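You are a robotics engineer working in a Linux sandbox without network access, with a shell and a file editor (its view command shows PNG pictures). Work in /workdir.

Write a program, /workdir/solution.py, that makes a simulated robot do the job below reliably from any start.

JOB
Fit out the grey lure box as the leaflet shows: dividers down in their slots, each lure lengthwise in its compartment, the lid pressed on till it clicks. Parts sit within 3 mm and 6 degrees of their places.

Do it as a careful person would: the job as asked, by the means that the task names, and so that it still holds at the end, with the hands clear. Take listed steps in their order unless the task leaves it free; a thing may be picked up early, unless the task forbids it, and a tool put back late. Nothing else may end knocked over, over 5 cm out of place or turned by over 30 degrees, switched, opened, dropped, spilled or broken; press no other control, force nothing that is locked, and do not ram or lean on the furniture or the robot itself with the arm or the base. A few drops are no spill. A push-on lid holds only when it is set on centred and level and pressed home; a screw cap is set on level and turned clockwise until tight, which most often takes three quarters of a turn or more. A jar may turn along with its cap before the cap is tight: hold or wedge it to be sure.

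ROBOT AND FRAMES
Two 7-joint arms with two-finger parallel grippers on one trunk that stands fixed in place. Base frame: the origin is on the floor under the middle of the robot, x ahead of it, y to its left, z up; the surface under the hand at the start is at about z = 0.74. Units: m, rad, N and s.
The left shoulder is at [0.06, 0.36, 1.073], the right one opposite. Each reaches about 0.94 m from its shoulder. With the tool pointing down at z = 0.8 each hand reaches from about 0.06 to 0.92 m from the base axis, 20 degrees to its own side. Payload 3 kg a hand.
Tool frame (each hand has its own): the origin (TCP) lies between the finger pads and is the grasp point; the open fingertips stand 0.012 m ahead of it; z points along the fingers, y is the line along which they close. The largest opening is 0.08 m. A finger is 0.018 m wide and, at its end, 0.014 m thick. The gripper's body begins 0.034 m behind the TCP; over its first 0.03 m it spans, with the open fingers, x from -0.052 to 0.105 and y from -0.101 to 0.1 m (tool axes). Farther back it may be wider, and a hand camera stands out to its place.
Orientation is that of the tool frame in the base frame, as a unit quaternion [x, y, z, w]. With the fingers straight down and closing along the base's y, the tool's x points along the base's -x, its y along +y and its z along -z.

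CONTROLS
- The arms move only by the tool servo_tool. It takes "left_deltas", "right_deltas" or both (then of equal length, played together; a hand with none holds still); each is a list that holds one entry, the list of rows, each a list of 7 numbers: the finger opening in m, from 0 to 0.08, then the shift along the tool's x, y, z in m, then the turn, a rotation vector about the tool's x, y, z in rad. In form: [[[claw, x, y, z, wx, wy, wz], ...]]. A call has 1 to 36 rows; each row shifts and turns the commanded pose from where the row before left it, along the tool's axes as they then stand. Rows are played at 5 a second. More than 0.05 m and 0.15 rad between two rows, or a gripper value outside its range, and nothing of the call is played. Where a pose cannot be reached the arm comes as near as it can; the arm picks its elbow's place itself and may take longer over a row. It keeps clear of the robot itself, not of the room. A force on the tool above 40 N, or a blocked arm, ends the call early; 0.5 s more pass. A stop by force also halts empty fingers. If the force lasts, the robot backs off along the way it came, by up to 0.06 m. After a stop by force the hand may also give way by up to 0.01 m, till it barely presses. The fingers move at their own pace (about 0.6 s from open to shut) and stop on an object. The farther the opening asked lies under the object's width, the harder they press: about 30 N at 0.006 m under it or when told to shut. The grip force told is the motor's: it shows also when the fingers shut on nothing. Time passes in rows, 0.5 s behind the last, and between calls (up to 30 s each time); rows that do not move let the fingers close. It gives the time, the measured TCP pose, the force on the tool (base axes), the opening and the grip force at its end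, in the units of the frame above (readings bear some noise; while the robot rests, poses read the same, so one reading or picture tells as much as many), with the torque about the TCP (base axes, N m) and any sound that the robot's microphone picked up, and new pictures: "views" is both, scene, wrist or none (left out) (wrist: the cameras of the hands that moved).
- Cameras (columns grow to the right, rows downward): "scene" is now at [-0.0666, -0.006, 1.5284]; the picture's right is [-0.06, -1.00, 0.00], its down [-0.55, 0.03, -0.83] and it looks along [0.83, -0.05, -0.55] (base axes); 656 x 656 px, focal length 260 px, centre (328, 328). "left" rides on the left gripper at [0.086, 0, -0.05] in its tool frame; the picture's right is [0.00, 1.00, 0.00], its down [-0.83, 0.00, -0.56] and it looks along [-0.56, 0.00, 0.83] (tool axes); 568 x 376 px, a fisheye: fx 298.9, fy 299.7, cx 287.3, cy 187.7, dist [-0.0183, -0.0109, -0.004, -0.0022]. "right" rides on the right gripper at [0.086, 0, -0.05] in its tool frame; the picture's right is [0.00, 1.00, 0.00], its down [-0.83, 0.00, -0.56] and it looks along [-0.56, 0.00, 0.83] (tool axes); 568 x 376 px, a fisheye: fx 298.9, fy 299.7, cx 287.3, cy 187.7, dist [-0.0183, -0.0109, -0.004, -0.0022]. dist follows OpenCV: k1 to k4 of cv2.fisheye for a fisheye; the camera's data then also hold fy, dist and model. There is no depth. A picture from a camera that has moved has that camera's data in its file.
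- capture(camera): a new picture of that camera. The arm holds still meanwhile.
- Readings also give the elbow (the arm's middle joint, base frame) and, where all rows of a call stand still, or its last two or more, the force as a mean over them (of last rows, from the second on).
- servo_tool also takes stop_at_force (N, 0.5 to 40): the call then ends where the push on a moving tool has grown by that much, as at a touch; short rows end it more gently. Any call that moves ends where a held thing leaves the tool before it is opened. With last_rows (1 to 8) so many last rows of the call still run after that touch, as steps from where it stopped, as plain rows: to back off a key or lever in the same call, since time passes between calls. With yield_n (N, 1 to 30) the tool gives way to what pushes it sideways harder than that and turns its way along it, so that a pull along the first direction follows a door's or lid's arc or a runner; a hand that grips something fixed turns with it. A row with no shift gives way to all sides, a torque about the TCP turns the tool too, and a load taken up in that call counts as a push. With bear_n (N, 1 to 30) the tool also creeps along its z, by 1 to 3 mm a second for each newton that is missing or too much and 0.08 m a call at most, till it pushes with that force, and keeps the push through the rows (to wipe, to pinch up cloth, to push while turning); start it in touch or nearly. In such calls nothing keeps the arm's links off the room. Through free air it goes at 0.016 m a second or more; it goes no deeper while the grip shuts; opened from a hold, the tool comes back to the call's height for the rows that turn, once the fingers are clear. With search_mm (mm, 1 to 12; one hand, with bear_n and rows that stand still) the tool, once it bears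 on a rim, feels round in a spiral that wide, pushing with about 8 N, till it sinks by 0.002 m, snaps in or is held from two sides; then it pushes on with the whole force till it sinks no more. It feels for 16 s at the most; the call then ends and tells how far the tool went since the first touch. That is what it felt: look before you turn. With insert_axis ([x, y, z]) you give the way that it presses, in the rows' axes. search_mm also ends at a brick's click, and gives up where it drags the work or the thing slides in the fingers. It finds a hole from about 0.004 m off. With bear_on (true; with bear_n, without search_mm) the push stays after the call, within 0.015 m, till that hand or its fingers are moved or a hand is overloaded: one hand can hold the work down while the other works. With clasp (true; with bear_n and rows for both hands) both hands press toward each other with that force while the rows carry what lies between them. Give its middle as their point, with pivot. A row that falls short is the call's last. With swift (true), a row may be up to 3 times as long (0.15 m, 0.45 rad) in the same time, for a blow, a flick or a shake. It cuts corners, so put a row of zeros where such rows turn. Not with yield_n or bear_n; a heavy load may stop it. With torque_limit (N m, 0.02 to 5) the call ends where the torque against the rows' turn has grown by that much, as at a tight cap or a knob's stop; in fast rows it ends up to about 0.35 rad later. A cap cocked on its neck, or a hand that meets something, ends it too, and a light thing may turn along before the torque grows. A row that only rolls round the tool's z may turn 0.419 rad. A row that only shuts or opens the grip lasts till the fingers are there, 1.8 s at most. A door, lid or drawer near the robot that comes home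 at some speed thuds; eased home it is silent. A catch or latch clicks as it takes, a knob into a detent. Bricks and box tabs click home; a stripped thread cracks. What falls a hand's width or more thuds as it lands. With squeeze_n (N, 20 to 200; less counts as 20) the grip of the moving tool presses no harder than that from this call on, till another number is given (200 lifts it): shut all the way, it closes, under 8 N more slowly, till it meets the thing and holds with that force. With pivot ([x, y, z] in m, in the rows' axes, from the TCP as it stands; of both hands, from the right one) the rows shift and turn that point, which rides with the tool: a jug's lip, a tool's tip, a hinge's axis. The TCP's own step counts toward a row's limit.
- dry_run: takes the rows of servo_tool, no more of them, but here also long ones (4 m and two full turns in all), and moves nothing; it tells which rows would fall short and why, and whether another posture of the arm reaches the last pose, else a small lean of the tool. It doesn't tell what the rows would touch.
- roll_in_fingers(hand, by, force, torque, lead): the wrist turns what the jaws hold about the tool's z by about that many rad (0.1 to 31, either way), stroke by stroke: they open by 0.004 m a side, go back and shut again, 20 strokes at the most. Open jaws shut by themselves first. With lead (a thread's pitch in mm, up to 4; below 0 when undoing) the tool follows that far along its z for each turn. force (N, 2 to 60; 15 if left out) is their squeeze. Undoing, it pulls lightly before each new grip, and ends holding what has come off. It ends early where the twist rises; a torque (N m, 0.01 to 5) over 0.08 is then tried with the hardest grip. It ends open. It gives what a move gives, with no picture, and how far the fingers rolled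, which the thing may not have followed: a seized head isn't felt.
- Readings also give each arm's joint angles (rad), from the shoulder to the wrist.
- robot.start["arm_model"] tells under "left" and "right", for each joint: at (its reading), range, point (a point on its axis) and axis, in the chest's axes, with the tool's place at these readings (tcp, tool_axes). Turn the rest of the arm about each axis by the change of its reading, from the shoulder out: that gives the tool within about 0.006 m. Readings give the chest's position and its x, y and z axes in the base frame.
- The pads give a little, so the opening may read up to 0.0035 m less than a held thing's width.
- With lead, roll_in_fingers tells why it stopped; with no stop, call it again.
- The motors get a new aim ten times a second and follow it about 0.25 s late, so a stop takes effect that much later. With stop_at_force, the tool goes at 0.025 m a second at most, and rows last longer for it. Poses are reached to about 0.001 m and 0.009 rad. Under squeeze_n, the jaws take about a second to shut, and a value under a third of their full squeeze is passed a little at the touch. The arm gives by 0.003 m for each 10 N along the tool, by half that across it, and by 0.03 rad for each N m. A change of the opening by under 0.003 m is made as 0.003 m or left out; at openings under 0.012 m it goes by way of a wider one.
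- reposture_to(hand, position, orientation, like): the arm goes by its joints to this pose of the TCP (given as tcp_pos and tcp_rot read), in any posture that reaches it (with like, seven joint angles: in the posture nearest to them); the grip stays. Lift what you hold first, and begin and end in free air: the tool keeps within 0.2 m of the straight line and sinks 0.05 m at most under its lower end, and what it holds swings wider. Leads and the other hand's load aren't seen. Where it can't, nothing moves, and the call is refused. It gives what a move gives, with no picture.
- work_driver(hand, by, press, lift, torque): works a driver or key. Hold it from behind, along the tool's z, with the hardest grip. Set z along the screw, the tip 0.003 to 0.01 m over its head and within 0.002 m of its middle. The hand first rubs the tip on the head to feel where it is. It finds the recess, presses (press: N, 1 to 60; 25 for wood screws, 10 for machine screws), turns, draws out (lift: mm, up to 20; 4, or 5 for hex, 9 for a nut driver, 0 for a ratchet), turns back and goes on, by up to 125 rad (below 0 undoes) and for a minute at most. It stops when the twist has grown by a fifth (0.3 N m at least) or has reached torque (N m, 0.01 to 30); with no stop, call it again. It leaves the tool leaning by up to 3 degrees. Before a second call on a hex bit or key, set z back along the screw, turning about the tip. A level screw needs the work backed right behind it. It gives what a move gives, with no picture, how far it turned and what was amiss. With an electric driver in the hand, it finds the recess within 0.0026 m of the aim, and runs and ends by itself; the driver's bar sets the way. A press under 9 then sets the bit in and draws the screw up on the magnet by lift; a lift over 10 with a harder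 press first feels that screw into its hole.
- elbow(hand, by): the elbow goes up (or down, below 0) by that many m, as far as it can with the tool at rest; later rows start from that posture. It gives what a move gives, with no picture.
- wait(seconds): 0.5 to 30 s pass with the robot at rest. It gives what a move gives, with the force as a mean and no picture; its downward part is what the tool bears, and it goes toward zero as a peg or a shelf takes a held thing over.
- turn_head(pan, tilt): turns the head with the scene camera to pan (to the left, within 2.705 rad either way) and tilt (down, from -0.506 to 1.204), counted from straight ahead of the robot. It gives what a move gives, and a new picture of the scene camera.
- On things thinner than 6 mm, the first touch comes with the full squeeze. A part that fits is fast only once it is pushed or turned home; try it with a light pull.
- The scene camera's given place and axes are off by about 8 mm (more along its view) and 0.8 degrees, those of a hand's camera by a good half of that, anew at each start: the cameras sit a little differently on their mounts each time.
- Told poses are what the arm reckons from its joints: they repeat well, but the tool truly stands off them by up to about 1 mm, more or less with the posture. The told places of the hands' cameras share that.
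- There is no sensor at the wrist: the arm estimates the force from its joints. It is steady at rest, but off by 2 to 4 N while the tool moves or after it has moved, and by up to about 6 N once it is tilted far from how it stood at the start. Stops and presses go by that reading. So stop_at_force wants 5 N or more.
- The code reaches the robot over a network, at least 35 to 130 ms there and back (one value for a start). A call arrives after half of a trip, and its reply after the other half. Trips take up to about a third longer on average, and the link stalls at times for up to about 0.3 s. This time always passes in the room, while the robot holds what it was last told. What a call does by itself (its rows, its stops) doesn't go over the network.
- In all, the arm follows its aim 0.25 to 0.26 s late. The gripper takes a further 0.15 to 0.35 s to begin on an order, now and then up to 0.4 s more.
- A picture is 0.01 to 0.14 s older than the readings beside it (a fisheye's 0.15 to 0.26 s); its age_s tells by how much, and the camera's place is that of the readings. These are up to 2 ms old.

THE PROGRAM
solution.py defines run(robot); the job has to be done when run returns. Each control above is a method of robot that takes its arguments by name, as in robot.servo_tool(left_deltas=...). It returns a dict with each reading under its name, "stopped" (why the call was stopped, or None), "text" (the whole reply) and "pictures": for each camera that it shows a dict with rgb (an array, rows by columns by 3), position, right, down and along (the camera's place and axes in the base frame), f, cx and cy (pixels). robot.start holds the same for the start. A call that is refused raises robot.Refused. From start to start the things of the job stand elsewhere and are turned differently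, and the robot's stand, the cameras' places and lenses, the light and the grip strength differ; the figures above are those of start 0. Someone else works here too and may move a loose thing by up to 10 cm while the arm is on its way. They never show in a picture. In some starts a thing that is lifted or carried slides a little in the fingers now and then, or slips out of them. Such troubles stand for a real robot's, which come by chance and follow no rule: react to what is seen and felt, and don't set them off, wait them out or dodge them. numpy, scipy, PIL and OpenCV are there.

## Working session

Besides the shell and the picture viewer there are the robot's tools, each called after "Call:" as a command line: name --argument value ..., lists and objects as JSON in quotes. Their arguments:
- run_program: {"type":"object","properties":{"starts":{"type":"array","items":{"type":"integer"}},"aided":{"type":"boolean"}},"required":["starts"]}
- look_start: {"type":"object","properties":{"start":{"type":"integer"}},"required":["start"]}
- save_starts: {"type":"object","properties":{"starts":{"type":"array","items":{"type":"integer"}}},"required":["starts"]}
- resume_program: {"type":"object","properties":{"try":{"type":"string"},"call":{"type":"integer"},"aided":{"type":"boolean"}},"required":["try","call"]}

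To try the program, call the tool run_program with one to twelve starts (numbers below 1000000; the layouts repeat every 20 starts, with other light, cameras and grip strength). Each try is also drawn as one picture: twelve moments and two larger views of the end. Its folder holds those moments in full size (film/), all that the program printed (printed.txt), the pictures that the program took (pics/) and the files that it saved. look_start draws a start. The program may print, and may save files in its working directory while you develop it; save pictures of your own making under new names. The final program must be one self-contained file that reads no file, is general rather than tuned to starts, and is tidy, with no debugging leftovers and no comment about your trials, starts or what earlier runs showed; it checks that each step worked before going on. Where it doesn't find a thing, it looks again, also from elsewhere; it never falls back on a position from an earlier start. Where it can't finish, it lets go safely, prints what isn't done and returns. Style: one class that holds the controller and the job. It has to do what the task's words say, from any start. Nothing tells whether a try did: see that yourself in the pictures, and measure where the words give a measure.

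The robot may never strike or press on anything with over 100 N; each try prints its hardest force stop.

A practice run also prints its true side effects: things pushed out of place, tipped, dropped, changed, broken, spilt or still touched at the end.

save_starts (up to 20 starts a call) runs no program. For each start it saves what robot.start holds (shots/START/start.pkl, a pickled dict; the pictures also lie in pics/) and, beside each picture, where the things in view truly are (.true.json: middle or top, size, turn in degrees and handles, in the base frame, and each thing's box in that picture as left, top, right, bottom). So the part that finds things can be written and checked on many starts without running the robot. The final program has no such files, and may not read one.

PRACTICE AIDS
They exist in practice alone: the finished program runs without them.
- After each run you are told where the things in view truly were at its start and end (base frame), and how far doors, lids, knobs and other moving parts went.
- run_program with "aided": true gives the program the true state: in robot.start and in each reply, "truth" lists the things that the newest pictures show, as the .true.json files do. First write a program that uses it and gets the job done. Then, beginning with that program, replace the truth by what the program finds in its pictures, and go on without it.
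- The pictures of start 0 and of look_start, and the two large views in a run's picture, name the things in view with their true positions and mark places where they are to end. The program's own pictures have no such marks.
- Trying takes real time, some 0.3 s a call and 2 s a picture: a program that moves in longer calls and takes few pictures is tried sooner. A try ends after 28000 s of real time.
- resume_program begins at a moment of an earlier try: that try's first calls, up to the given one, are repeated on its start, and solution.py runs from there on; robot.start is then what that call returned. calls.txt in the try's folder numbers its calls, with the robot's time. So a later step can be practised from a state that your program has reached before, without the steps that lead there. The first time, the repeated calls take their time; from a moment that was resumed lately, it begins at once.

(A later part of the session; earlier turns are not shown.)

```bash
cd /workdir && cat src/d_pic.py
```

```text
    # ------------------------------------------------------------------ pictures

    def told_mount(self, hand):
        """The camera's place and rotation vector in the tool frame, as the robot tells them."""
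        picture, pose = self.reading["pictures"][hand], self.pose(hand)
        axes = self.axes(pose).T @ np.array([picture[key] for key in ("right", "down", "along")]).T
        return np.r_[self.to_tool(pose, picture["position"]), Rotation.from_matrix(axes).as_rotvec()]

    def look(self):
        """Takes a picture with the working hand, which must be at rest."""
        picture = self.robot.capture(camera=self.hand)["pictures"][self.hand]
        rgb = cv2.GaussianBlur(np.asarray(picture["rgb"], np.float32), (0, 0), 0.6)
        view = SimpleNamespace(hand=self.hand, lens=picture, pose=self.pose(), gap=self.gap(),
                               rgb=rgb * self.balance.get(self.hand, np.float32(1)), maps={})
        view.open = self.open_field(view)
        return view

    def open_field(self, view):
        """The mask of the pixels that neither the lens's edge nor a finger hides."""
        rows, columns = view.rgb.shape[:2]
        mask = np.zeros((rows, columns), np.float32)
        cv2.circle(mask, (int(view.lens["cx"]), int(view.lens["cy"])), int(view.lens["f"]), 1, -1)
        mask[:3] = mask[-8:] = mask[:, :3] = mask[:, -3:] = 0
        pad = self.grid([-10, 10], [0, 17], [-7, 10])
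        shank = np.r_[self.grid([-10, 10], [9, 17], [-6]), self.grid([-12, 12], [25, 40], [-34])]
        for side in (1, -1):
            for block in (pad, shank):
                points = (block * MM + [0, view.gap / 2, 0]) * [1, side, 1]
                pixels = self.project(view, self.from_tool(view.pose, points))
                cv2.fillConvexPoly(mask, cv2.convexHull(np.rint(pixels).astype(np.int32)), 0)
        return mask

    def to_camera(self, view, points, mount=None):
        mount = self.mount[view.hand] if mount is None else mount
        return (self.to_tool(view.pose, points) - mount[:3]) @ cv2.Rodrigues(mount[3:])[0]

    def project(self, view, points, mount=None):
        """The pixels at which the fisheye shows points of the base frame."""
        seen, lens = self.to_camera(view, points, mount), view.lens
        radius = np.maximum(np.hypot(seen[..., 0], seen[..., 1]), 1e-9)
        angle = np.minimum(np.arctan2(radius, seen[..., 2]), 1.4)
        scale = angle * np.polyval([*lens["dist"][::-1], 1], angle ** 2) / radius
        return seen[..., :2] * scale[..., None] * [lens["f"], lens["fy"]] + [lens["cx"], lens["cy"]]

    @staticmethod
    def sample(image, pixels):
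        spots = np.ascontiguousarray(pixels.reshape(len(pixels), -1, 2), np.float32)
        values = cv2.remap(image, spots, None, cv2.INTER_LINEAR, borderMode=cv2.BORDER_REPLICATE)
        return values.reshape(pixels.shape[:-1] + image.shape[2:])

    def colour_map(self, view, name):
        """Per pixel: how much it is of a paint, how warm it is, or the log of its blue."""
        if name not in view.maps:
            red, blue, top = view.rgb[..., 0], view.rgb[..., 2], view.rgb.max(-1)
            if name == "warmth":
                result = (red - blue) / (red + blue + 10)
            elif name == "rim":
                result = np.log(blue + 8)
            elif name == "black":
                usual = np.median(top[view.open > 0])
                warmth = np.clip(self.colour_map(view, "warmth"), 0, 0.15)
                colour = np.clip((top - view.rgb.min(-1)) / (top + 10) - 0.25, 0, 0.3)
                result = np.clip(np.log((usual + 8) / (top + 8)) - 4 * warmth - 4 * colour + 0.2, -0.5, 2)
            else:
                hue, spread, least, full = self.PAINTS[name]
                off = self.wrap(cv2.cvtColor(view.rgb, cv2.COLOR_RGB2HSV)[..., 0] - hue, 360)
                saturation = (top - view.rgb.min(-1)) / (top + 8)
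                result = np.clip((saturation - least) / (full - least), 0, 1) * np.exp(-(off / spread) ** 4)
            view.maps[name] = result.astype(np.float32)
        return view.maps[name]

    def plan_view(self, view, frame, size, step):
        """A level grid of points about a frame, with their pixels and whether they are in sight."""
        xs, ys = (np.arange(-side / 2, side / 2, step) for side in size)
        points = self.place(frame, self.grid(xs, ys, [0])).reshape(len(xs), len(ys), 3)
        pixels = self.project(view, points)
        return points, pixels, self.sample(view.open, pixels) > 0.5

    # ------------------------------------------------------------------ fitting edges

    def cross_lines(self, view, points, ahead, outside):
        """The pixels of points on edges, and the edges' normals in the picture towards outside."""
        pixels = self.project(view, points)
        along = self.project(view, ahead) - pixels
        normals = along[:, ::-1] * [1, -1] / np.maximum(np.linalg.norm(along, axis=1), 1e-9)[:, None]
        flip = np.sign(((self.project(view, outside) - pixels) * normals).sum(1))
        return pixels, normals * flip[:, None]

    def slopes(self, image, pixels, normals, reach, span):
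        """The slope of an image across each edge, every quarter pixel, averaged along the edge."""
        offsets = np.arange(-reach - 3, reach + 3.01, 0.25)[:, None, None]
        sweep = np.linspace(-span, span, 5)[:, None] * (normals[:, None, None, ::-1] * [1, -1])
        spots = pixels[:, None, None] + offsets * normals[:, None, None] + sweep
        return 4 * gaussian_filter1d(self.sample(image, spots).mean(2), 2.5, axis=1, order=1)[:, 12:-12]

    def strongest(self, view, score, least, points, pixels, normals, in_sight=None):
        """Picks the best peak across each edge and keeps the edges that have a clear one."""
        best = np.clip(score.argmax(1), 1, score.shape[1] - 2)
        before, peak, after = (score[np.arange(len(best)), best + step] for step in (-1, 0, 1))
        fine = np.clip((before - after) / np.minimum(2 * (before - 2 * peak + after), -1e-9), -1, 1)
        offset = (best + fine - (score.shape[1] - 1) / 2) / 4
        if in_sight is None:
            in_sight = self.sample(view.open, pixels[None])[0] > 0.5
        keep = in_sight & (peak > least) & (peak >= np.maximum(before, after))
        return SimpleNamespace(view=view, points=points[keep], normals=normals[keep],
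                               pixels=(pixels + normals * offset[:, None])[keep], tried=in_sight.sum())

    def misfit(self, edges, points, mount=None):
        return ((self.project(edges.view, points, mount) - edges.pixels) * edges.normals).sum(1)

    @staticmethod
    def solve(misfit, guess, prior, spread, noise):
        """Robust least squares; a value with no spread stays at its prior."""
        spread = np.asarray(spread, float)
        free = spread > 0

        def values(steps):
            result = np.array(prior, float)
            result[free] += steps * spread[free]
            return result

        def cost(steps):
            errors = misfit(values(steps)) / noise
            return np.r_[np.sign(errors) * np.sqrt(np.log1p(errors ** 2)), steps]

        return values(least_squares(cost, (guess - prior)[free] / spread[free], max_nfev=12).x)

    # ------------------------------------------------------------------ cameras

    def finger_marks(self, gap):
        """Points on the dark pads' edges in the tool frame, with the ways along and across them."""
        marks = ([((9, 10.2, z), (0, 0, 1), (0, 1, 0)) for z in (-2, 1, 4, 6)]
                 + [((9, y, 8.5), (0, 1, 0), (0, 0, 1)) for y in (4, 6, 8)]
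                 + [((x, 10, -6.2), (1, 0, 0), (0, 0, -1)) for x in (-5, -1, 3, 6)])
        marks = np.array(marks) * MM
        marks[:, 0, 1] += gap / 2
        return np.r_[marks, marks * [1, -1, 1]].transpose(1, 0, 2)

    def finger_edges(self, view, reach):
        points, along, across = self.finger_marks(view.gap)
        pixels, normals = self.cross_lines(
            view, *(self.from_tool(view.pose, p) for p in (points, points + along, points + across)))
        score = self.slopes(view.rgb.mean(-1), pixels, normals, reach, 2)
        return self.strongest(view, score, 3, points, pixels, normals, np.ones(len(points), bool))

    def place_camera(self, view):
        """Finds where the camera sits from the open fingers, and its white balance from their grey."""
        points, _, across = self.finger_marks(view.gap)
        shifts = self.grid(*[np.arange(-14, 14.1) * MM] * 3)[:, None]
        shade = np.log(view.rgb.mean(-1) + 8)
        light, dark = (self.sample(shade, self.project(view, self.from_tool(view.pose, p - shifts)))
                       for p in (points + across, points - across))
        contrast = np.sqrt(np.maximum(light - dark, 0)).sum(1)
        self.mount[view.hand][:3] += shifts[contrast.argmax(), 0]
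        grey = self.grid([9 * MM], np.array([-1, 1]) * (view.gap / 2 + 12.7 * MM), np.arange(-3, 7) * MM)
        colour = self.sample(view.rgb, self.project(view, self.from_tool(view.pose, grey))[None])[0].mean(0)
        self.balance[view.hand] = colour.mean() / colour

    def refine_camera(self, views, box):
        """Fits the camera's mount to the fingers and to the level rim of the box."""
        hand = views[0].hand
        prior = np.r_[self.mount[hand], np.tile(box, len(views))]
        spread = np.r_[[5 * MM] * 3, [0.6 * DEG] * 3, [20 * MM, 20 * MM, 2 * MM, 5 * DEG] * len(views)]
        state = prior
        for reach in (8, 4, 2, 2):
            rims = [self.rim_edges(view, pose, reach) for view, pose in zip(views, state[6:].reshape(-1, 4))]
            fingers = [self.finger_edges(view, reach) for view in views]

            def misfit(values):
                return np.concatenate(
                    [self.misfit(edges, self.place(pose, edges.points), values[:6])
                     for edges, pose in zip(rims, values[6:].reshape(-1, 4))]
                    + [self.misfit(edges, self.from_tool(edges.view.pose, edges.points), values[:6])
                       for edges in fingers])

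            state = self.solve(misfit, state, prior, spread, reach / 5)
            self.mount[hand] = state[:6].copy()

    # ------------------------------------------------------------------ seeing the box

    def rim_edges(self, view, box, reach):
        """Finds the tops of the box's walls, which show as light bands."""
        lengthwise = self.grid([-self.RIM_X, -self.RIB_X, self.RIB_X, self.RIM_X],
                               np.outer([-1, 1], [12, 23, 46, 56, 69, 82, 95]).ravel() * MM, [0])
        ends = self.grid(np.add.outer([-44.5, 0, 44.5], [-12, -4, 4, 12]).ravel() * MM,
                         [-self.RIM_Y, self.RIM_Y], [0])
        points = np.r_[lengthwise, ends]
        across = np.repeat([[1, 0, 0], [0, 1, 0]], [len(lengthwise), len(ends)], axis=0)
        half = across * np.where(np.abs(points[:, :1]) == self.RIB_X, 1.25 * MM, 1.0 * MM)
        pixels, normals = self.cross_lines(
            view, *(self.place(box, p) for p in (points, points + half[:, [1, 0, 2]], points + half)))
        rise, fall = (side * self.slopes(self.colour_map(view, "rim"),
                                         self.project(view, self.place(box, points - side * half)),
                                         normals, reach, 4) for side in (1, -1))
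        score = rise + fall + 2 * np.sqrt(np.maximum(rise, 0) * np.maximum(fall, 0))
        in_sight = self.sample(view.open, pixels[None])[0] > 0.5
        in_sight[len(lengthwise):] &= in_sight[len(lengthwise):].sum() >= 8
        return self.strongest(view, score, 0.05, points, pixels, normals, in_sight)

    def fit_box(self, view, guess):
        """The box's pose near a guess, or None where the picture doesn't bear it out."""
        box = guess
        for reach in (14, 6, 3, 2):
            edges = self.rim_edges(view, box, reach)
            box = self.solve(lambda pose: self.misfit(edges, self.place(pose, edges.points)),
                             box, guess, [10 * MM, 10 * MM, 2 * MM, 5 * DEG], reach / 5)
        good = np.abs(self.misfit(edges, self.place(box, edges.points))) < 1
        ends_fit = good[np.abs(edges.points[:, 1]) == self.RIM_Y].sum() >= 4 or any(
            self.contrast(view, self.parts["divider"], self.slot_pose(slot, box), 8) > 0.3 for slot in self.SLOTS)
        return box if ends_fit and good.sum() > max(0.55 * edges.tried, 15) else None

    def spot_box(self, view):
        """Searches a whole picture for a grey patch on the board that fits the box's rim."""
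        step = 3 * MM
        frame = np.array([0.6, 0, self.RIM - self.BOX[2] / 2, 0])
        points, pixels, in_sight = self.plan_view(view, frame, (0.8, 1.2), step)
        warmth = np.clip(self.sample(self.colour_map(view, "warmth"), pixels), 0, 0.1)
        warmth = np.where(in_sight, warmth, 0.05).astype(np.float32)
        span = np.arange(-55, 56) * step
        window = self.grid(span, span, [0]).reshape(len(span), len(span), 3)
        turns, scores = np.arange(-90, 90, 4) * DEG, []
        for turn in turns:
            inner, gap, outer = (self.covers(np.array([0, 0, 0, turn]), self.BOX, window, margin * MM)
                                 for margin in (0, 12, 30))
            ring = outer & ~gap
            scores.append(cv2.filter2D(warmth, -1, (ring / ring.sum() - inner / inner.sum()).astype(np.float32)))
        scores = np.array(scores)
        for _ in range(3):
            turn, row, column = np.unravel_index(scores.argmax(), scores.shape)
            guess = np.r_[points[row, column, :2], self.RIM, turns[turn]]
            for nudge in self.grid([0, -1, 1], [0, -1, 1], [0]) * 12 * MM:
                box = self.fit_box(view, guess + np.r_[nudge, 0])
                if box is not None:
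                    return box
            scores[:, np.linalg.norm(points[..., :2] - guess[:2], axis=-1) < 0.05] = -1
        return None

    def spot_board(self, view):
        """The pose of the board's top: the rectangle that holds most of the colour round the box."""
        step, fits = 2 * MM, []
        for turn in np.arange(-12, 12.1) * DEG:
            frame = np.r_[self.box[:2], self.TABLE + self.BOARD[2], self.box[3] + turn]
            points, pixels, in_sight = self.plan_view(view, frame, self.BOARD[:2] + 0.35, step)
            warmth = self.sample(self.colour_map(view, "warmth"), pixels)
            ring = self.covers(self.box, self.BOX, points, 0.03) & ~self.covers(self.box, self.BOX, points, 0.015)
            alike = np.abs(warmth / np.median(warmth[ring]) - 1) < 0.6
            score = cv2.blur(np.where(alike, 1.0, -1.0) * in_sight, np.rint(self.BOARD[1::-1] / step).astype(int),
                             borderType=cv2.BORDER_CONSTANT)
            fits.append((score.max(), np.r_[points.reshape(-1, 3)[score.argmax()], frame[3]]))
        return max(fits, key=lambda fit: fit[0])[1]

    # ------------------------------------------------------------------ seeing the loose parts

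    def outline(self, view, part, pose):
        """Points of a part that lie on its outline in the picture, with their pixels and normals."""
        seen = self.to_camera(view, self.place(pose, part.points))
        flat = (seen[:, :2] / np.maximum(seen[:, 2:], 1e-3)).astype(np.float32)
        hull = cv2.convexHull(flat, returnPoints=False)[:, 0]
        hull = np.r_[hull, hull[0]]
        run = np.r_[0, np.cumsum(np.linalg.norm(np.diff(flat[hull], axis=0), axis=1))]
        marks = (np.arange(72) + 0.5) / 72 * run[-1]
        points, ahead = (np.stack([np.interp(at, run, axis) for axis in part.points[hull].T], 1)
                         for at in (marks, marks + run[-1] / 500))
        shown = points[:, 2] > part.hidden
        points, ahead = points[shown], ahead[shown]
        return (points, *self.cross_lines(view, *(self.place(pose, p) for p in (points, ahead, points * 1.1))))

    def contrast(self, view, part, pose, width):
        """How much more of the part's paint lies just inside its outline than just outside."""
        _, pixels, normals = self.outline(view, part, pose)
        in_sight = self.sample(view.open, pixels[None])[0] > 0.5
        steps = np.array([-1, -0.5, 0.5, 1])[:, None, None] * width
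        paint = self.sample(self.colour_map(view, part.paint), pixels + steps * normals)
        return np.clip(paint[:2].mean(0) - paint[2:].mean(0), -0.3, 0.8)[in_sight].sum() / max(in_sight.sum(), 24)

    def fit_part(self, view, part, guess, spread=(15 * MM, 15 * MM, 0, 20 * DEG)):
        """Fits a part's outline near a guess; gives the pose and the share of the outline that fits."""
        pose = guess
        for reach in (10, 6, 3, 3):
            points, pixels, normals = self.outline(view, part, pose)
            score = -self.slopes(self.colour_map(view, part.paint), pixels, normals, reach, 1)
            edges = self.strongest(view, score, 0.05, points, pixels, normals)
            pose = self.solve(lambda value: self.misfit(edges, self.place(value, edges.points)),
                              pose, guess, spread, reach / 4)
        errors = self.misfit(edges, self.place(pose, edges.points))
        return pose, np.exp(-(errors / 1.5) ** 2).sum() / max(edges.tried, 24)

    def spot_parts(self, view, part, ground, size, field):
        """The poses of all such parts on a level rectangle and in a mask of pixels, surest first."""
        step = 1.5 * MM
        points, pixels, _ = self.plan_view(view, ground + [0, 0, part.middle, 0], size, step)
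        mask = self.sample(self.colour_map(view, part.paint) * field, pixels) > 0.5
        mask = cv2.morphologyEx(mask.astype(np.uint8), cv2.MORPH_CLOSE, np.ones((3, 3), np.uint8))
        count, labels, stats, _ = cv2.connectedComponentsWithStats(mask)
        found = []
        for label in range(1, count):
            if not 0.25 * np.prod(part.size[:2]) < stats[label, cv2.CC_STAT_AREA] * step ** 2 < 0.004:
                continue
            middle = points[labels == label].mean(0)
            guesses = [np.r_[middle, turn] for turn in np.arange(-90, 90, 12) * DEG]
            guess = max(guesses, key=lambda pose: self.contrast(view, part, pose, 5))
            pose, share = max((self.fit_part(view, part, guess + [0, 0, 0, turn]) for turn in (0, np.pi)),
                              key=lambda fit: fit[1])
            contrast = self.contrast(view, part, pose, 4)
            if share > part.least_fit and contrast > 0.3 and share + contrast > 0.9:
                found.append((share + contrast, pose))
        return [pose for _, pose in sorted(found, key=lambda fit: -fit[0])]

    def loose_parts(self, view, name):
        """The poses of the parts of that name which are seen on the board round the box."""
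        edges = self.grid(*(np.linspace(-half, half, 9) for half in self.BOX[:2] / 2), [0, -self.BOX[2]])
        box = np.rint(self.project(view, self.place(self.box, edges))).astype(np.int32)
        field = cv2.fillConvexPoly(view.open.copy(), cv2.convexHull(box), 0)
        found = self.spot_parts(view, self.parts[name], self.board, self.BOARD[:2] + 0.04, field)
        if name == "lid":
            found = [pose for pose in found if self.covers(self.board, self.BOARD, pose[:3], -0.02)]
        if name == "black" and "lid" in self.seen:
            found = [pose for pose in found if not self.covers(self.seen["lid"], self.HANDLE, pose[:3], 0.01)]
        return found

    def packed_lure(self, view, name):
        """The pose of a lure in its compartment, or None if it isn't there."""
        part, goal = self.parts[name], self.goal_of(name)
        if name == "black":
            return self.packed_black_lure(view, part, goal)
        floor = goal - [0, 0, part.middle, 0]
        found = self.spot_parts(view, part, floor, (part.size[0] + 0.03, 0.05), view.open)
        return found[0] if found else None

    def packed_black_lure(self, view, part, goal):
        """It hardly shows among the shadows, so it is found by its eye and then by any edges."""
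        points, pixels, _ = self.plan_view(view, goal + [0, 0, self.CRANKBAIT_EYE[2], 0], (0.064, 0.036), 0.5 * MM)
        paint = cv2.GaussianBlur(self.sample(self.colour_map(view, "eye") * view.rgb[..., 1], pixels), (0, 0), 3)
        if paint.max() < 15:
            return None
        eye = points.reshape(-1, 3)[paint.argmax()]
        heading = goal[3] + np.pi * (self.local(goal, eye)[0] < 0)
        poses = [np.r_[self.place(np.r_[eye, yaw], -self.CRANKBAIT_EYE), yaw]
                 for yaw in heading + np.arange(-30, 31, 2) * DEG]
        shifts = self.grid(np.arange(-1.5, 1.6, 0.5), np.arange(-2, 6.1, 0.5), [0]) * MM
        return self.trace_part(view, part, poses, shifts)

    def trace_part(self, view, part, poses, shifts):
        """Of these poses and shifts, the pose whose outline follows light or dark edges best."""
        shade = np.log(view.rgb.max(-1) + 8)
        slope = np.dstack([cv2.Sobel(shade, cv2.CV_32F, *order) / 8 for order in ((1, 0), (0, 1))])
        fits = []
        for pose in poses:
            points, _, normals = self.outline(view, part, pose)
            slopes = self.sample(slope, self.project(view, self.place(pose, points + shifts[:, None])))
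            across, along = (np.abs((slopes * way).sum(-1)) for way in (normals, normals[:, ::-1] * [1, -1]))
            score = np.tanh(np.maximum(across - along, 0) / 0.05).mean(1)
            fits.append((score.max(), np.r_[self.place(pose, shifts[score.argmax()]), pose[3]]))
        return max(fits, key=lambda fit: fit[0])[1]

    def divider_foot(self, view, depth):
        """The middle of the held divider's lower edge in the tool frame, from its rounded corner."""
        xs, ys = np.arange(-10, 10, 0.1) * MM, np.arange(-4, 4.1, 0.2) * MM
        corner = self.grid(xs + self.DIVIDER_CORNER, ys, [depth]).reshape(len(xs), len(ys), 3)
        colour = self.sample(view.rgb, self.project(view, self.from_tool(view.pose, corner)))
        paint = np.maximum(colour[..., 0] - colour[..., 2], 0)
        end = gaussian_filter1d(paint.max(1), 5, order=1).argmin()
        across = (paint[max(end - 40, 0):end + 1] ** 2).sum(0)
        return np.array([xs[end], across @ ys / max(across.sum(), 1e-6), depth])
```

```bash
cd /workdir && cat src/f_hand.py src/g_job.py; ls src; cat src/devfoot* 2>/dev/null || ls
```

```text
    # ------------------------------------------------------------------ handling parts

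    def grasp_pose(self, part, pose):
        """The hand's pose that grips a part across its length, with the wrist turned the easy way."""
        easy = -30 * DEG * self.SIDE[self.hand]
        return np.r_[self.place(pose, part.grip), easy + self.wrap(pose[3] - easy, np.pi), 0, 0]

    def pick_up(self, name, pose):
        """Grips a part and lifts it; gives its pose and the hand's as they were at the grip."""
        part = self.parts[name]
        self.opening[self.hand] = part.opening
        for _ in range(4):
            above = self.grasp_pose(part, pose)
            self.go(self.at_height(max(above[2] + 0.05, self.CLEAR), above))
            view = self.look()
            pose, share = self.fit_part(view, part, pose)
            if share < 0.35 or self.contrast(view, part, pose, 4) < 0.3:
                raise RuntimeError(f"the {name} is not where it was last seen")
            grasp = self.grasp_pose(part, pose)
            if np.linalg.norm((grasp - view.pose)[:2]) < 3 * MM and abs(grasp[3] - view.pose[3]) < 3 * DEG:
                break
        else:
            raise RuntimeError(f"the hand does not get over the {name}")
        if self.move(grasp, 15 * MM, stop_at_force=8):
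            raise RuntimeError(f"the fingers met something on their way to the {name}")
        self.set_fingers(0)
        self.taken_from = self.pose()
        if not part.gaps[0] < self.gap() < part.gaps[1]:
            raise RuntimeError(f"the fingers missed the {name}")
        return pose

    def seat_in_hand(self, view, part, expected):
        """The middle of a held part in the tool frame; it is a trouble if that isn't as expected."""
        guess = np.r_[self.from_tool(view.pose, expected[:3]), view.pose[3] + expected[3]]
        pose, share = self.fit_part(view, part, guess)
        return np.r_[self.to_tool(view.pose, pose[:3]), expected[3]], share

    def carry(self, name, goal):
        """Moves a held part; if it gets lost, it is next looked for under the hand."""
        stop = self.move(goal)
        if not self.holding():
            self.seen[name][:2] = self.pose()[:2]
            raise RuntimeError(f"the {name} left the fingers")
        if stop:
            raise RuntimeError(stop)

    def release(self):
        self.set_fingers(self.gap() + 12 * MM)
        self.taken_from = None

    def let_go(self):
        """Sets whatever the hand holds down where it was taken, and lifts the hand clear."""
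        if self.holding() and self.taken_from is not None:
            if np.linalg.norm((self.pose() - self.taken_from)[:3]) > 5 * MM:
                self.rise(max(self.pose()[2], self.taken_from[2] + 0.05))
                for _ in range(2):
                    self.move(self.at_height(self.pose()[2], self.taken_from))
                self.lower(self.taken_from[2], 8)
        self.release()
        self.rise(self.CLEAR + 0.02)

    def drag(self, name, pose, goal):
        """Slides a lure to a goal under the shut fingertips."""
        way = (goal - pose)[:3] * [1, 1, 0]
        start = pose[:3] + way * min(0.5, 5 * MM / max(np.linalg.norm(way), 1e-6))
        end = self.place(goal, self.local(pose, start))
        turn = self.wrap(goal[3] - pose[3])
        top = pose[2] + self.parts[name].size[2] / 2 + self.FINGERTIP
        self.opening[self.hand] = 0.0
        self.go(np.r_[start[:2], self.CLEAR, self.box[3] - turn / 2, 0, 0])
        self.go(np.r_[start[:2], self.CLEAR - 5 * MM, self.box[3] - turn / 2, 0, 0])
        if not self.lower(top - 5 * MM, 5, 3 * MM) or self.pose()[2] > top + 8 * MM:
            raise RuntimeError(f"the fingertips did not come down on the {name} lure")
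        self.move(self.pose() - [0, 0, 1.2 * MM, 0, 0, 0])
        self.move(self.pose() + np.r_[(end - start)[:2], 0, turn, 0, 0], 3 * MM, stop_at_force=15)
        self.rise()

    def obstacles(self, name):
        """The rectangles of all that stands round a lure, as pose and size."""
        things = [(self.box, self.BOX)] + [(pose, (0.05, 0.044)) for pose in self.rack]
        return things + [(pose, self.LID if other == "lid" else self.parts[other].size)
                         for other, pose in self.seen.items() if other not in (name, "divider")]

    def has_room(self, name, pose, margin=0.0):
        """Tells whether the hand could grip a lure in that pose."""
        part = self.parts[name]
        grasp = self.grasp_pose(part, pose)
        tips, shanks = (self.from_tool(grasp, self.grid([-0.01, 0, 0.01], np.linspace(-half, half, 9), [0]))
                        for half in part.opening / 2 + np.array([15, 27]) * MM)
        body = self.from_tool(grasp, self.grid([-0.052, 0.105], [-0.101, 0.101], [0]))
        # The leaflet leans back from just behind the board's far edge.
        return not (self.local(self.board, body)[:, 0].max() > self.BOARD[0] / 2 + 0.04 - margin
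                    or self.covers(self.box, self.BOX, shanks, margin).any()
                    or any(self.covers(thing, size, tips, margin).any() for thing, size in self.obstacles(name)))

    def push(self, contact, way, opening):
        """Pushes a thing along a level way with the sides of both fingers, whose tips touch it at a point."""
        ahead = way / np.linalg.norm(way)
        start = np.r_[contact - ahead * 13 * MM, self.wrap(np.arctan2(way[1], way[0]), np.pi), 0, 0]
        start[2] += self.FINGERTIP
        self.opening[self.hand] = opening
        self.go(self.at_height(self.CLEAR + 0.02, start))
        self.go(self.at_height(self.CLEAR, start))
        if self.lower(start[2], 6, 15 * MM):
            raise RuntimeError("the fingers met something before a push")
        self.move(self.pose() + np.r_[way + ahead * 4 * MM, 0, 0, 0], 5 * MM, stop_at_force=15)
        self.go(self.pose() - np.r_[ahead * 3 * MM, 0, 0, 0])
        self.rise()

    def freeing_push(self, name, pose):
        """The shortest push that brings a lure to where the hand has room for it, or None."""
        part, things, pushes = self.parts[name], self.obstacles(name), []
        body = self.place(pose, part.points[::7] * 0.8)
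        for ahead in np.array([[0, 1, 0], [0, -1, 0], [1, 0, 0], [-1, 0, 0]]):
            opening = part.size[0] / 4 * abs(ahead[1])
            contact = -ahead * part.size / 2 + [0, 0, 2 * MM - part.middle]
            width = np.linspace(-1, 1, 7)[:, None, None] * ahead[[1, 0, 2]] * (opening / 2 + 0.02)
            fingers = self.place(pose, contact + width - np.array([[2], [13], [24]]) * MM * ahead)
            if any(self.covers(thing, size, fingers).any() for thing, size in things):
                continue
            for length in np.arange(10, 100, 5) * MM:
                way = self.place(pose, ahead * length) - pose[:3]
                if not self.covers(self.board, self.BOARD, body + way).all() or any(
                        self.covers(thing, size, body + way).any() for thing, size in things):
                    break
                if self.has_room(name, pose + np.r_[way, 0], 10 * MM if length < 0.04 else 3 * MM):
                    cost = length * (1 + 2 * abs(ahead[0]))
                    pushes.append((cost, self.place(pose, contact), way * min(1, 0.12 / cost), opening))
                    break
        return min(pushes, key=lambda push: push[0]) if pushes else None

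    def make_room(self, name, pose):
        """Pushes a lure clear of what stands round it, or else the box a little away from the lure."""
        push = self.freeing_push(name, pose)
        beyond = self.local(self.box, pose[:3])[:2]
        clearance = np.abs(beyond) - self.BOX[:2] / 2
        if clearance.max() < 45 * MM and (push is None or push[0] > 0.1):
            outward = np.eye(3)[clearance.argmax()] * np.sign(beyond[clearance.argmax()])
            way = self.box[:3] - self.place(self.box, outward * min(50 * MM - clearance.max(), 30 * MM))
            if np.linalg.norm(self.box[:3] + way - self.box_home[:3]) < 35 * MM:
                self.push(self.place(self.box, outward * self.BOX / 2 - [0, 0, 10 * MM]), way, 0.08)
                self.find_box()
                return
        if push is None:
            raise RuntimeError(f"there is no room to grip the {name} lure")
        self.push(*push[1:])
        self.seen[name] = pose + np.r_[push[2], 0]

    def way_to_compartment(self, name):
        """Places to carry a lure through so that it passes over no other lure's compartment."""
        goal = np.array(self.LURES[name][1]) * MM
        half = np.array([0.11, self.BOX[1] / 2 + self.parts[name].size[0] / 2 + 0.01])
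        side = 0 if goal[0] > 0.02 or abs(goal[1]) < 0.02 else 1
        entry = goal.copy()
        entry[side] = max(np.sign(goal[side]) * half[side], -0.09 if side == 0 else -1)
        start = self.local(self.box, self.pose()[:3])[:2]
        corners = [np.array([x, y]) for x in (half[0], -0.09) for y in (half[1], -half[1])]
        ways = [[entry]] + [[one, entry] for one in corners]
        ways += [[one, other, entry] for one in corners for other in corners]

        def cost(way):
            points = np.linspace([start, *way[:-1]], way, 30)
            over_box = (np.abs(points - [0.01, 0]) < half - [15 * MM, 5 * MM]).all(-1).mean(0)
            near_edge = (points[..., 0] < -0.07).mean(0)
            return np.linalg.norm(points[-1] - points[0], axis=1) @ (1 + 50 * over_box + 3 * near_edge) + 0.01 * len(way)

        return [self.place(self.box, [*spot, 0]) for spot in [*min(ways, key=cost), goal]]

    # ------------------------------------------------------------------ the steps of the job
    # Each step looks first, and tells whether its work is done; if not, it is called again.

    def survey(self):
        """Moves both hands out of the way and finds the box, the board and the parts."""
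        for self.hand in ("right", "left"):
            self.park()
        view = self.find_box()
        self.box_home = self.box
        self.board = self.spot_board(view)
        self.rack = self.loose_parts(view, "divider")
        self.note_parts(view, self.board, 0.5)
        return True

    def divider_is_down(self, slot):
        goal = self.slot_pose(slot)
        self.use(goal)
        view = self.look_into_box(goal + [0, 0.045 * self.SIDE[self.hand], 0, 0])
        goal = self.slot_pose(slot)
        pose, share = self.fit_part(view, self.parts["divider"], goal, (0, 0, 10 * MM, 0))
        return share > 0.3 and abs(pose[2] - goal[2]) < 3 * MM

    def set_divider(self, slot):
        if self.rack:
            self.seen.setdefault("divider", self.rack[0])
        divider = self.find("divider")
        self.use(divider, self.slot_pose(slot))
        divider = self.pick_up("divider", divider)
        depth = self.pose()[2] - divider[2] + self.DIVIDER[2] / 2
        height = self.RIM + depth + 10 * MM
        self.carry("divider", self.at_height(height))
        self.carry("divider", np.r_[self.slot_pose(slot)[:2], height, self.box[3], 0, 0])
        for nudge in self.grid([0, 1, -1], [0, 1, -1], [0]) * 0.8 * MM:
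            for _ in range(3):
                view = self.look()
                self.see_box(view)
                foot = self.divider_foot(view, depth)
                if abs(foot[0]) > 2.5 * MM:
                    raise RuntimeError("the divider slid in the fingers")
                way = (self.slot_pose(slot)[:3] + nudge - self.from_tool(view.pose, foot))[:2]
                self.carry("divider", np.r_[view.pose[:2] + way, height - 4 * MM, self.box[3], 0, 0])
                if np.linalg.norm(way) < 1 * MM:
                    break
            seat = self.box[2] - self.BOX_DEPTH + depth
            self.lower(seat - 5 * MM, 6)
            if seat + 2.5 * MM < self.pose()[2] < seat + self.BOX_DEPTH - 6 * MM:
                self.lower(seat - 5 * MM, 15, 2 * MM)
            if self.pose()[2] < seat + 2.5 * MM:
                self.release()
                self.rise()
                return self.divider_is_down(slot)
            self.carry("divider", self.at_height(height))
        raise RuntimeError("the divider does not enter its slot")

    def is_packed(self, name):
        self.use(self.goal_of(name))
        return self.packed_lure(self.look_into_box(self.goal_of(name)), name) is not None

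    def pack_lure(self, name):
        part = self.parts[name]
        if name in self.seen and self.covers(self.box, self.BOX, self.seen[name][:3], 0.05) and self.is_packed(name):
            return True
        lure = self.find(name)
        if not self.has_room(name, lure):
            self.make_room(name, lure)
            return False
        self.use(lure, self.goal_of(name))
        lure = self.pick_up(name, lure)
        view = self.look()
        gripped = np.r_[self.to_tool(view.pose, lure[:3]), np.round((lure[3] - view.pose[3]) / np.pi) * np.pi]
        before, share = self.seat_in_hand(view, part, gripped)
        if share < 0.25 or abs(before[0] - gripped[0]) > 6 * MM:
            raise RuntimeError(f"the {name} lure lies badly between the fingers")
        way = 1 if np.cos(gripped[3]) < 0 else -1
        self.carry(name, self.at_height(self.CLEAR))
        for spot in self.way_to_compartment(name):
            goal = np.r_[spot[:2], self.CLEAR, self.box[3] + way * np.pi / 2, 0, 0]
            goal[:2] -= (self.axes(goal) @ gripped[:3])[:2]
            self.carry(name, goal)
        view = self.look()
        self.see_box(view)
        now, share = self.seat_in_hand(view, part, before)
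        held = (gripped + now - before)[:3] * [1, 0, 1]
        drop = np.r_[self.place(self.goal_of(name), [-4 * MM, 0, 0])[:2], self.box[2] + 14.5 * MM,
                     self.box[3] + way * np.pi / 2, way * 6 * DEG, 0]
        drop[:2] -= (self.axes(drop) @ held)[:2]
        self.move(drop, 5 * MM, stop_at_force=6)
        self.release()
        self.rise()
        self.seen[name] = self.goal_of(name)
        return self.is_packed(name)

    def centre_lure(self, name):
        """Slides a packed lure to its place if it lies off it."""
        self.use(self.goal_of(name))
        lure = self.packed_lure(self.look_into_box(self.goal_of(name)), name)
        if lure is None:
            raise RuntimeError(f"the {name} lure is not seen in its compartment")
        goal = self.goal_of(name)
        turn = self.wrap(goal[3] - lure[3], np.pi)
        if np.linalg.norm((goal - lure)[:2]) < 1.3 * MM and abs(turn) < 3 * DEG:
            return True
        self.drag(name, lure, np.r_[goal[:3], lure[3] + turn])
        return False

    def close_lid(self):
        part = self.parts["lid"]
        handle = self.find("lid")
        self.use(handle, self.box)
        handle = self.pick_up("lid", handle)
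        view = self.look()
        held, share = self.seat_in_hand(view, part, np.r_[self.to_tool(view.pose, handle[:3]), 0])
        yaw = self.box[3] + np.pi / 2 * np.sign(view.pose[3] - self.box[3])
        self.carry("lid", self.at_height(self.CLEAR + 0.035))
        over = np.r_[self.box[:2], self.CLEAR + 0.035, yaw, 0, 0]
        self.carry("lid", np.r_[self.from_tool(over, [0.045, 0, 0]), over[3:]])
        view = self.look()
        self.see_box(view)
        now, share = self.seat_in_hand(view, part, held)
        if np.linalg.norm((now - held)[:3]) > 1.5 * MM:
            raise RuntimeError("the lid slid in the fingers")
        shut = self.box[2] + 11.3 * MM + held[2]
        over = np.r_[self.box[:2], shut + 20 * MM, self.box[3] + np.pi / 2 * np.sign(yaw), 0, 0]
        over[:2] -= (self.axes(over) @ held[:3])[:2]
        self.carry("lid", over)
        self.carry("lid", over)
        self.lower(shut - 8 * MM, 6, 3 * MM)
        if self.pose()[2] > shut + 5 * MM:
            raise RuntimeError("the lid does not go over the box's rim")
        for force in (25, 35):
            if "snap" in self.reading["text"]:
                break
            self.lower(shut - 20 * MM, force, 2 * MM)
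        clicked = "snap" in self.reading["text"]
        self.release()
        self.rise(self.CLEAR + 0.05)
        return clicked

    # ------------------------------------------------------------------ the job

    def persist(self, step, *arguments):
        """Repeats a step till it is done. After a trouble it lets go and looks for the box anew."""
        troubled = False
        for _ in range(10):
            try:
                if troubled:
                    self.let_go()
                    self.find_box()
                    troubled = False
                if step(*arguments):
                    return True
            except RuntimeError as trouble:
                print("Trouble:", trouble)
                troubled = True
        return False

    def run(self):
        steps = [("finding the box", self.survey)]
        steps += [(f"divider {number}", self.set_divider, slot) for number, slot in enumerate(self.SLOTS, 1)]
        steps += [(f"{name} lure", self.pack_lure, name) for name in self.LURES]
        steps += [(f"centring the {name} lure", self.centre_lure, name) for name in self.LURES]
        steps += [("lid", self.close_lid)]
        while steps and self.persist(*steps[0][1:]):
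            del steps[0]
        self.let_go()
        self.park()
        print("Not done: " + ", ".join(step[0] for step in steps) if steps else "The box is fitted out.")


def run(robot):
    LureBoxJob(robot).run()
a_head.py
b_geo.py
c_move.py
d_pic.py
e_find.py
f_hand.py
g_job.py
cal.pkl
cam.py
dev.sh
devbase.py
devfoot.py
e1.py
e10.py
e11.py
e12.py
e13.py
e14.py
e15.py
e16.py
e2.py
e3.py
e4.py
e5.py
e6.py
e7.py
e8.py
e9.py
ed.py
ks.pkl
mk.sh
off.py
pics
runs
shots
show.py
solution.py
src
start0
stats.py
t1.py
t10.py
t11.py
t12.py
t13.py
t14.py
t15.py
t16.py
t17.py
t18.py
t19.py
t2.py
t20.py
t21.py
t22.py
t23.py
t24.py
t25.py
t26.py
t27.py
t28.py
t29.py
t3.py
t30.py
t4.py
t5.py
t6.py
t7.py
t8.py
t9.py
tab.py
v
x1.py
x2.py
x3.py
x4.py
```

```bash
cd /workdir && cat devfoot.py off.py stats.py; ls runs | tail -40; cat x4.py
```

```text
# ---- development logging only
import pickle, functools, traceback
_log=open('log.txt','w')
np.set_printoptions(precision=1,suppress=True,linewidth=200)
def _p(*a): print(*a,file=_log,flush=True)
def _f(j,v):
    if isinstance(v,np.ndarray) and v.shape in((4,),(6,)) and j.box is not None and v[2]>0.5:
        return str(np.r_[(v[:2]-j.box[:2])*1000,v[2]*1000,np.degrees(v[3:])])
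    if isinstance(v,np.ndarray) and v.size<7: return str(v*1000)
    if isinstance(v,(tuple,list)): return '('+', '.join(_f(j,x) for x in v)+')'
    if isinstance(v,SimpleNamespace): return getattr(v,'paint',None) or 'v%d'%v.n
    if isinstance(v,float): return '%.4g'%v
    return str(v)[:90]
_S=SimpleNamespace(n=0,d=0,truth=None)
def _true(j,view,key,near):
    L=[t for t in (view.truth or []) if key in t['name']]
    if not L: return ''
    t=min(L,key=lambda t:np.linalg.norm(np.array(t['centre'])-near[:3]))
    bx=[t for t in view.truth if 'grey' in t['name']]
    return 'TRUE est-true %s rel.box %s yaw %s tilt %s z %s'%((near[:3]-t['centre'])*1000,bx and (np.array(t['centre'])-bx[0]['centre'])[:2]*1000,t['yaw'],t['tilt'],t['foot_top_z'])
def _wrap(name,extra=None,pre=False):
    f=getattr(LureBoxJob,name)
    def g(j,*a,**k):
        if pre: _p(' '*_S.d+'>',name,_f(j,a),'t',j.reading['time_s'],j.hand)
        _S.d+=1
        try: r=f(j,*a,**k)
        except Exception as e:
            _S.d-=1; _p(' '*_S.d+'!',name,str(e)[:150]); raise
        _S.d-=1
        if not pre or r is not None: _p(' '*_S.d+('<' if pre else '-'),name,'' if pre else _f(j,a),'=',_f(j,r),extra(j,a,r) if extra else '')
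        return r
    setattr(LureBoxJob,name,g)
def _look(j,f=LureBoxJob.look):
    cap=j.robot.capture; got={}
    class R:
        def capture(s,**k): got['r']=cap(**k); return got['r']
    robot=j.robot; j.robot=R()
    try: v=f(j)
    finally: j.robot=robot
    _S.n+=1; v.n=_S.n; v.truth=got['r'].get('truth')
    pickle.dump(dict(pictures=got['r']['pictures'],truth=v.truth,pose=(v.pose[:3],j.axes(v.pose)),gap=v.gap,state={k:getattr(j,k) for k in('mount','balance','box','board','seen','rack')}),open('v%d.pkl'%v.n,'wb'))
    return v
LureBoxJob.look=_look
KEY=dict(divider='orange',lid='clear')
for n in ('survey','set_divider','pack_lure','centre_lure','close_lid','let_go','drag','divider_is_down','find_box','push','make_room'):
    if hasattr(LureBoxJob,n): _wrap(n,pre=True)
_wrap('find'); _wrap('pick_up',lambda j,a,r:'gap %.4f'%j.gap()); _wrap('freeing_push'); _wrap('spot_board')
_wrap('see_box',lambda j,a,r:'%s yaw %.2f '%(j.box[:3]*1000,np.degrees(j.box[3]))+_true(j,a[0],'grey',j.box-[0,0,0.017,0])[:36])
_wrap('packed_lure',lambda j,a,r:'' if r is None else 'err %s '%((r-j.goal_of(a[1]))*[1000,1000,1000,57.3])+_true(j,a[0],a[1],r))
_wrap('seat_in_hand',lambda j,a,r:_true(j,a[0],'clear' if a[1] is j.parts['lid'] else a[1].paint,j.from_tool(a[0].pose,r[0][:3] if isinstance(r,tuple) else r[:3])))
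_wrap('divider_foot',lambda j,a,r:_true(j,a[0],'orange',j.from_tool(a[0].pose,r-[0,0,0.0145])))
_wrap('lower',lambda j,a,r:'at %s F %s %s'%(_f(j,j.pose()),j.reading[j.hand+'_force'],[l for l in j.reading['text'].split('\n') if 'heard' in l] or ''))
def _play(j,*a,f=LureBoxJob.play,**k):
    r=f(j,*a,**k); h=[l for l in j.reading['text'].split('\n') if 'heard' in l]
    if h or (r and 'force' not in r) or (r and not k): _p(' '*_S.d+'* play',r,h,_f(j,j.pose()),j.gap())
    return r
LureBoxJob.play=_play
"""offline harness"""
import sys,pickle,numpy as np,glob,types
from scipy.spatial.transform import Rotation as Rot
from cam import truth,save
exec(''.join(open(f).read() for f in sorted(glob.glob('/workdir/src/[a-z]_*.py'))))
np.set_printoptions(precision=2,suppress=True,linewidth=220)
class Fake:
    def __init__(s,st): s.start=pickle.load(open(f'/workdir/shots/{st%20}/start.pkl','rb'))
    def capture(s,camera): return s.r
def job(st): return LureBoxJob(Fake(st))
def view(j,f,gap=None):
    r=pickle.load(open(f,'rb')); h=list(r['pictures'])[0]; j.robot.r=r; j.hand=h
    j.reading={h+'_tcp_pos':r['pose'][0],h+'_tcp_rot':Rot.from_matrix(r['pose'][1]).as_quat(),h+'_finger_gap':r['gap']}
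    v=j.look(); v.truth=r.get('truth'); return v
def tr(v,key,near=None):
    L=[t for t in v.truth if key in t['name']]
    if not L: return None
    return min(L,key=lambda t:0 if near is None else np.linalg.norm(np.array(t['centre'][:2])-near[:2]))
def calibrated(s,use=(0,1,2),verbose=False):
    j=job(s); c=np.array([t for t in truth(s) if 'grey' in t['name']][0]['centre']); c[2]=0.788
    for h in ('left','right'):
        m0=j.mount[h].copy()
        j.place_camera(view(j,f'runs/006_start{s}/cal_{h}0.pkl')); m1=j.mount[h].copy()
        V=[view(j,f'runs/006_start{s}/cal_{h}{i}.pkl') for i in use]
        box=j.spot_box(V[0]); j.refine_camera(V,box)
        if verbose:
            print(s,h[0],'spot',(box[:3]-c)*1000,'coarse',(m1-m0)[:3]*1000,'fine',(j.mount[h]-m0)[:3]*1000,np.degrees((j.mount[h]-m0)[3:]),j.balance[h])
            E=np.array([j.fit_box(view(j,f'runs/006_start{s}/cal_{h}{i}.pkl'),box)-np.r_[c,0] for i in range(6)])*[1000,1000,1000,57.3]
            print('      fits mean',E.mean(0),'std',E.std(0))
    j.box=np.r_[c,0]
    return j
def cached(s):
    j=job(s); j.mount,j.balance,j.box=pickle.load(open('/workdir/cal.pkl','rb'))[s]; return j
def overlay(j,v,part,pose,half=70,zoom=3,extra=None):
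    im=np.clip(v.rgb,0,255).astype(np.uint8); c=j.project(v,pose[None,:3])[0]
    M=np.array([[zoom,0,zoom*(half-c[0])],[0,zoom,zoom*(half-c[1])]]); im=cv2.warpAffine(im,M,(2*half*zoom,)*2,flags=cv2.INTER_CUBIC)
    _,px,_=j.outline(v,part,pose)
    for p in px@M[:,:2].T+M[:,2]: cv2.circle(im,(int(round(p[0])),int(round(p[1]))),1,(0,255,255),-1)
    return im
def sheet(ims,n,path):
    ims=ims+[np.zeros_like(ims[0])]*(-len(ims)%n); save(path,np.vstack([np.hstack(ims[i:i+n]) for i in range(0,len(ims),n)]))
def rview(run,n):
    r=pickle.load(open(f'/workdir/runs/{run}/v{n}.pkl','rb')); j=job(int(run.split('start')[1]))
    for k,x in r['state'].items(): setattr(j,k,x)
    return j,view(j,f'/workdir/runs/{run}/v{n}.pkl')
def crop(v,c,half,zoom,gain=1):
    M=np.array([[zoom,0,zoom*(half-c[0])],[0,zoom,zoom*(half-c[1])]],float); return np.clip(cv2.warpAffine(v.rgb*gain,M,(2*half*zoom,)*2,flags=cv2.INTER_CUBIC),0,255).astype(np.uint8),M
def dots(im,M,px,col=(0,255,255),r=1):
    for p in px@M[:,:2].T+M[:,2]: cv2.circle(im,(int(round(p[0])),int(round(p[1]))),r,col,-1)
import re,sys,glob,numpy as np,collections
np.set_printoptions(precision=1,suppress=True,linewidth=200)
L=collections.defaultdict(list);B=collections.defaultdict(list)
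arr=lambda s:np.array(s.split(),float)
for f in sorted(sum([glob.glob(f'runs/{r}_start*/log.txt') for r in sys.argv[1:]],[])):
    hand=None;step=None;be=None;way=None
    for l in open(f):
        m=re.match(r'> (\w+) .* (left|right)$',l)
        if m: step=m[1]
        m=re.search(r'see_box.*est-true \[(.*?)\]',l)
        if m: be=arr(m[1])
        m=re.search(r'seat_in_hand.*?\[(.*?)\]',l)
        if m: way='R' if abs(arr(m[1])[3])>1000 else 'L'
        m=re.search(r'packed_lure \(v\d+, (\w+)\).*err \[(.*?)\] TRUE est-true \[(.*?)\].*z \[(.*?), (.*?)\]',l)
        if m:
            e=arr(m[2]);e[3]=(e[3]+180)%360-180
            B[m[1]].append((arr(m[3])-be)[:2])
            if step=='pack_lure': L[m[1],way].append(np.r_[e[[0,1,3]],(float(m[5])-float(m[4]))*1000])
for k in sorted(L): a=np.array(L[k]); print('land',k,len(a),a.mean(0),a.std(0),'h',a[:,3])
for k in sorted(B): a=np.array(B[k]); print('bias',k,len(a),a.mean(0),a.std(0),a.min(0),a.max(0))
011_start1
011_start2
011_start3
011_start7
011_start8
011_start9
012_start1
013_start9
014_start1
015_start1
016_start1
017_start0
017_start4
017_start6
017_start7
018_start6
019_start0
020_start0
021_start6
022_start0
023_start6
024_start0
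024_start5
024_start6
025_start1
025_start10
025_start11
025_start13
025_start5
025_start6
026_start11
026_start12
026_start2
026_start3
026_start4
026_start7
026_start8
026_start9
027_start3
028_start1

def run(robot):
    j=LureBoxJob(robot)
    for j.hand in ('right','left'): j.park()
    for h,s in (('left',1),('right',-1)):
        j.hand=h
        for x,y in ((0.38,0.3),(0.38,0.05),(0.38,-0.2),(0.55,0.3),(0.55,0),(0.55,-0.2),(0.72,0.1)):
            j.go(np.array([x,y*s,0.9,0,0,0])); t=[l for l in j.reading['text'].split('\n') if 'allow a turn' in l]
            d=[]
            for a in (90,-90,135,-135):
                r=robot.dry_run(**{h+'_deltas':[[[0.08,0,0,0,0,0,-np.radians(a)]]]})['text']; d.append((a,'short' not in r))
            print(h,x,y*s,j.reading[h+'_joint angles'],t[0].split(':')[1] if t else '',d)
        j.park()
```

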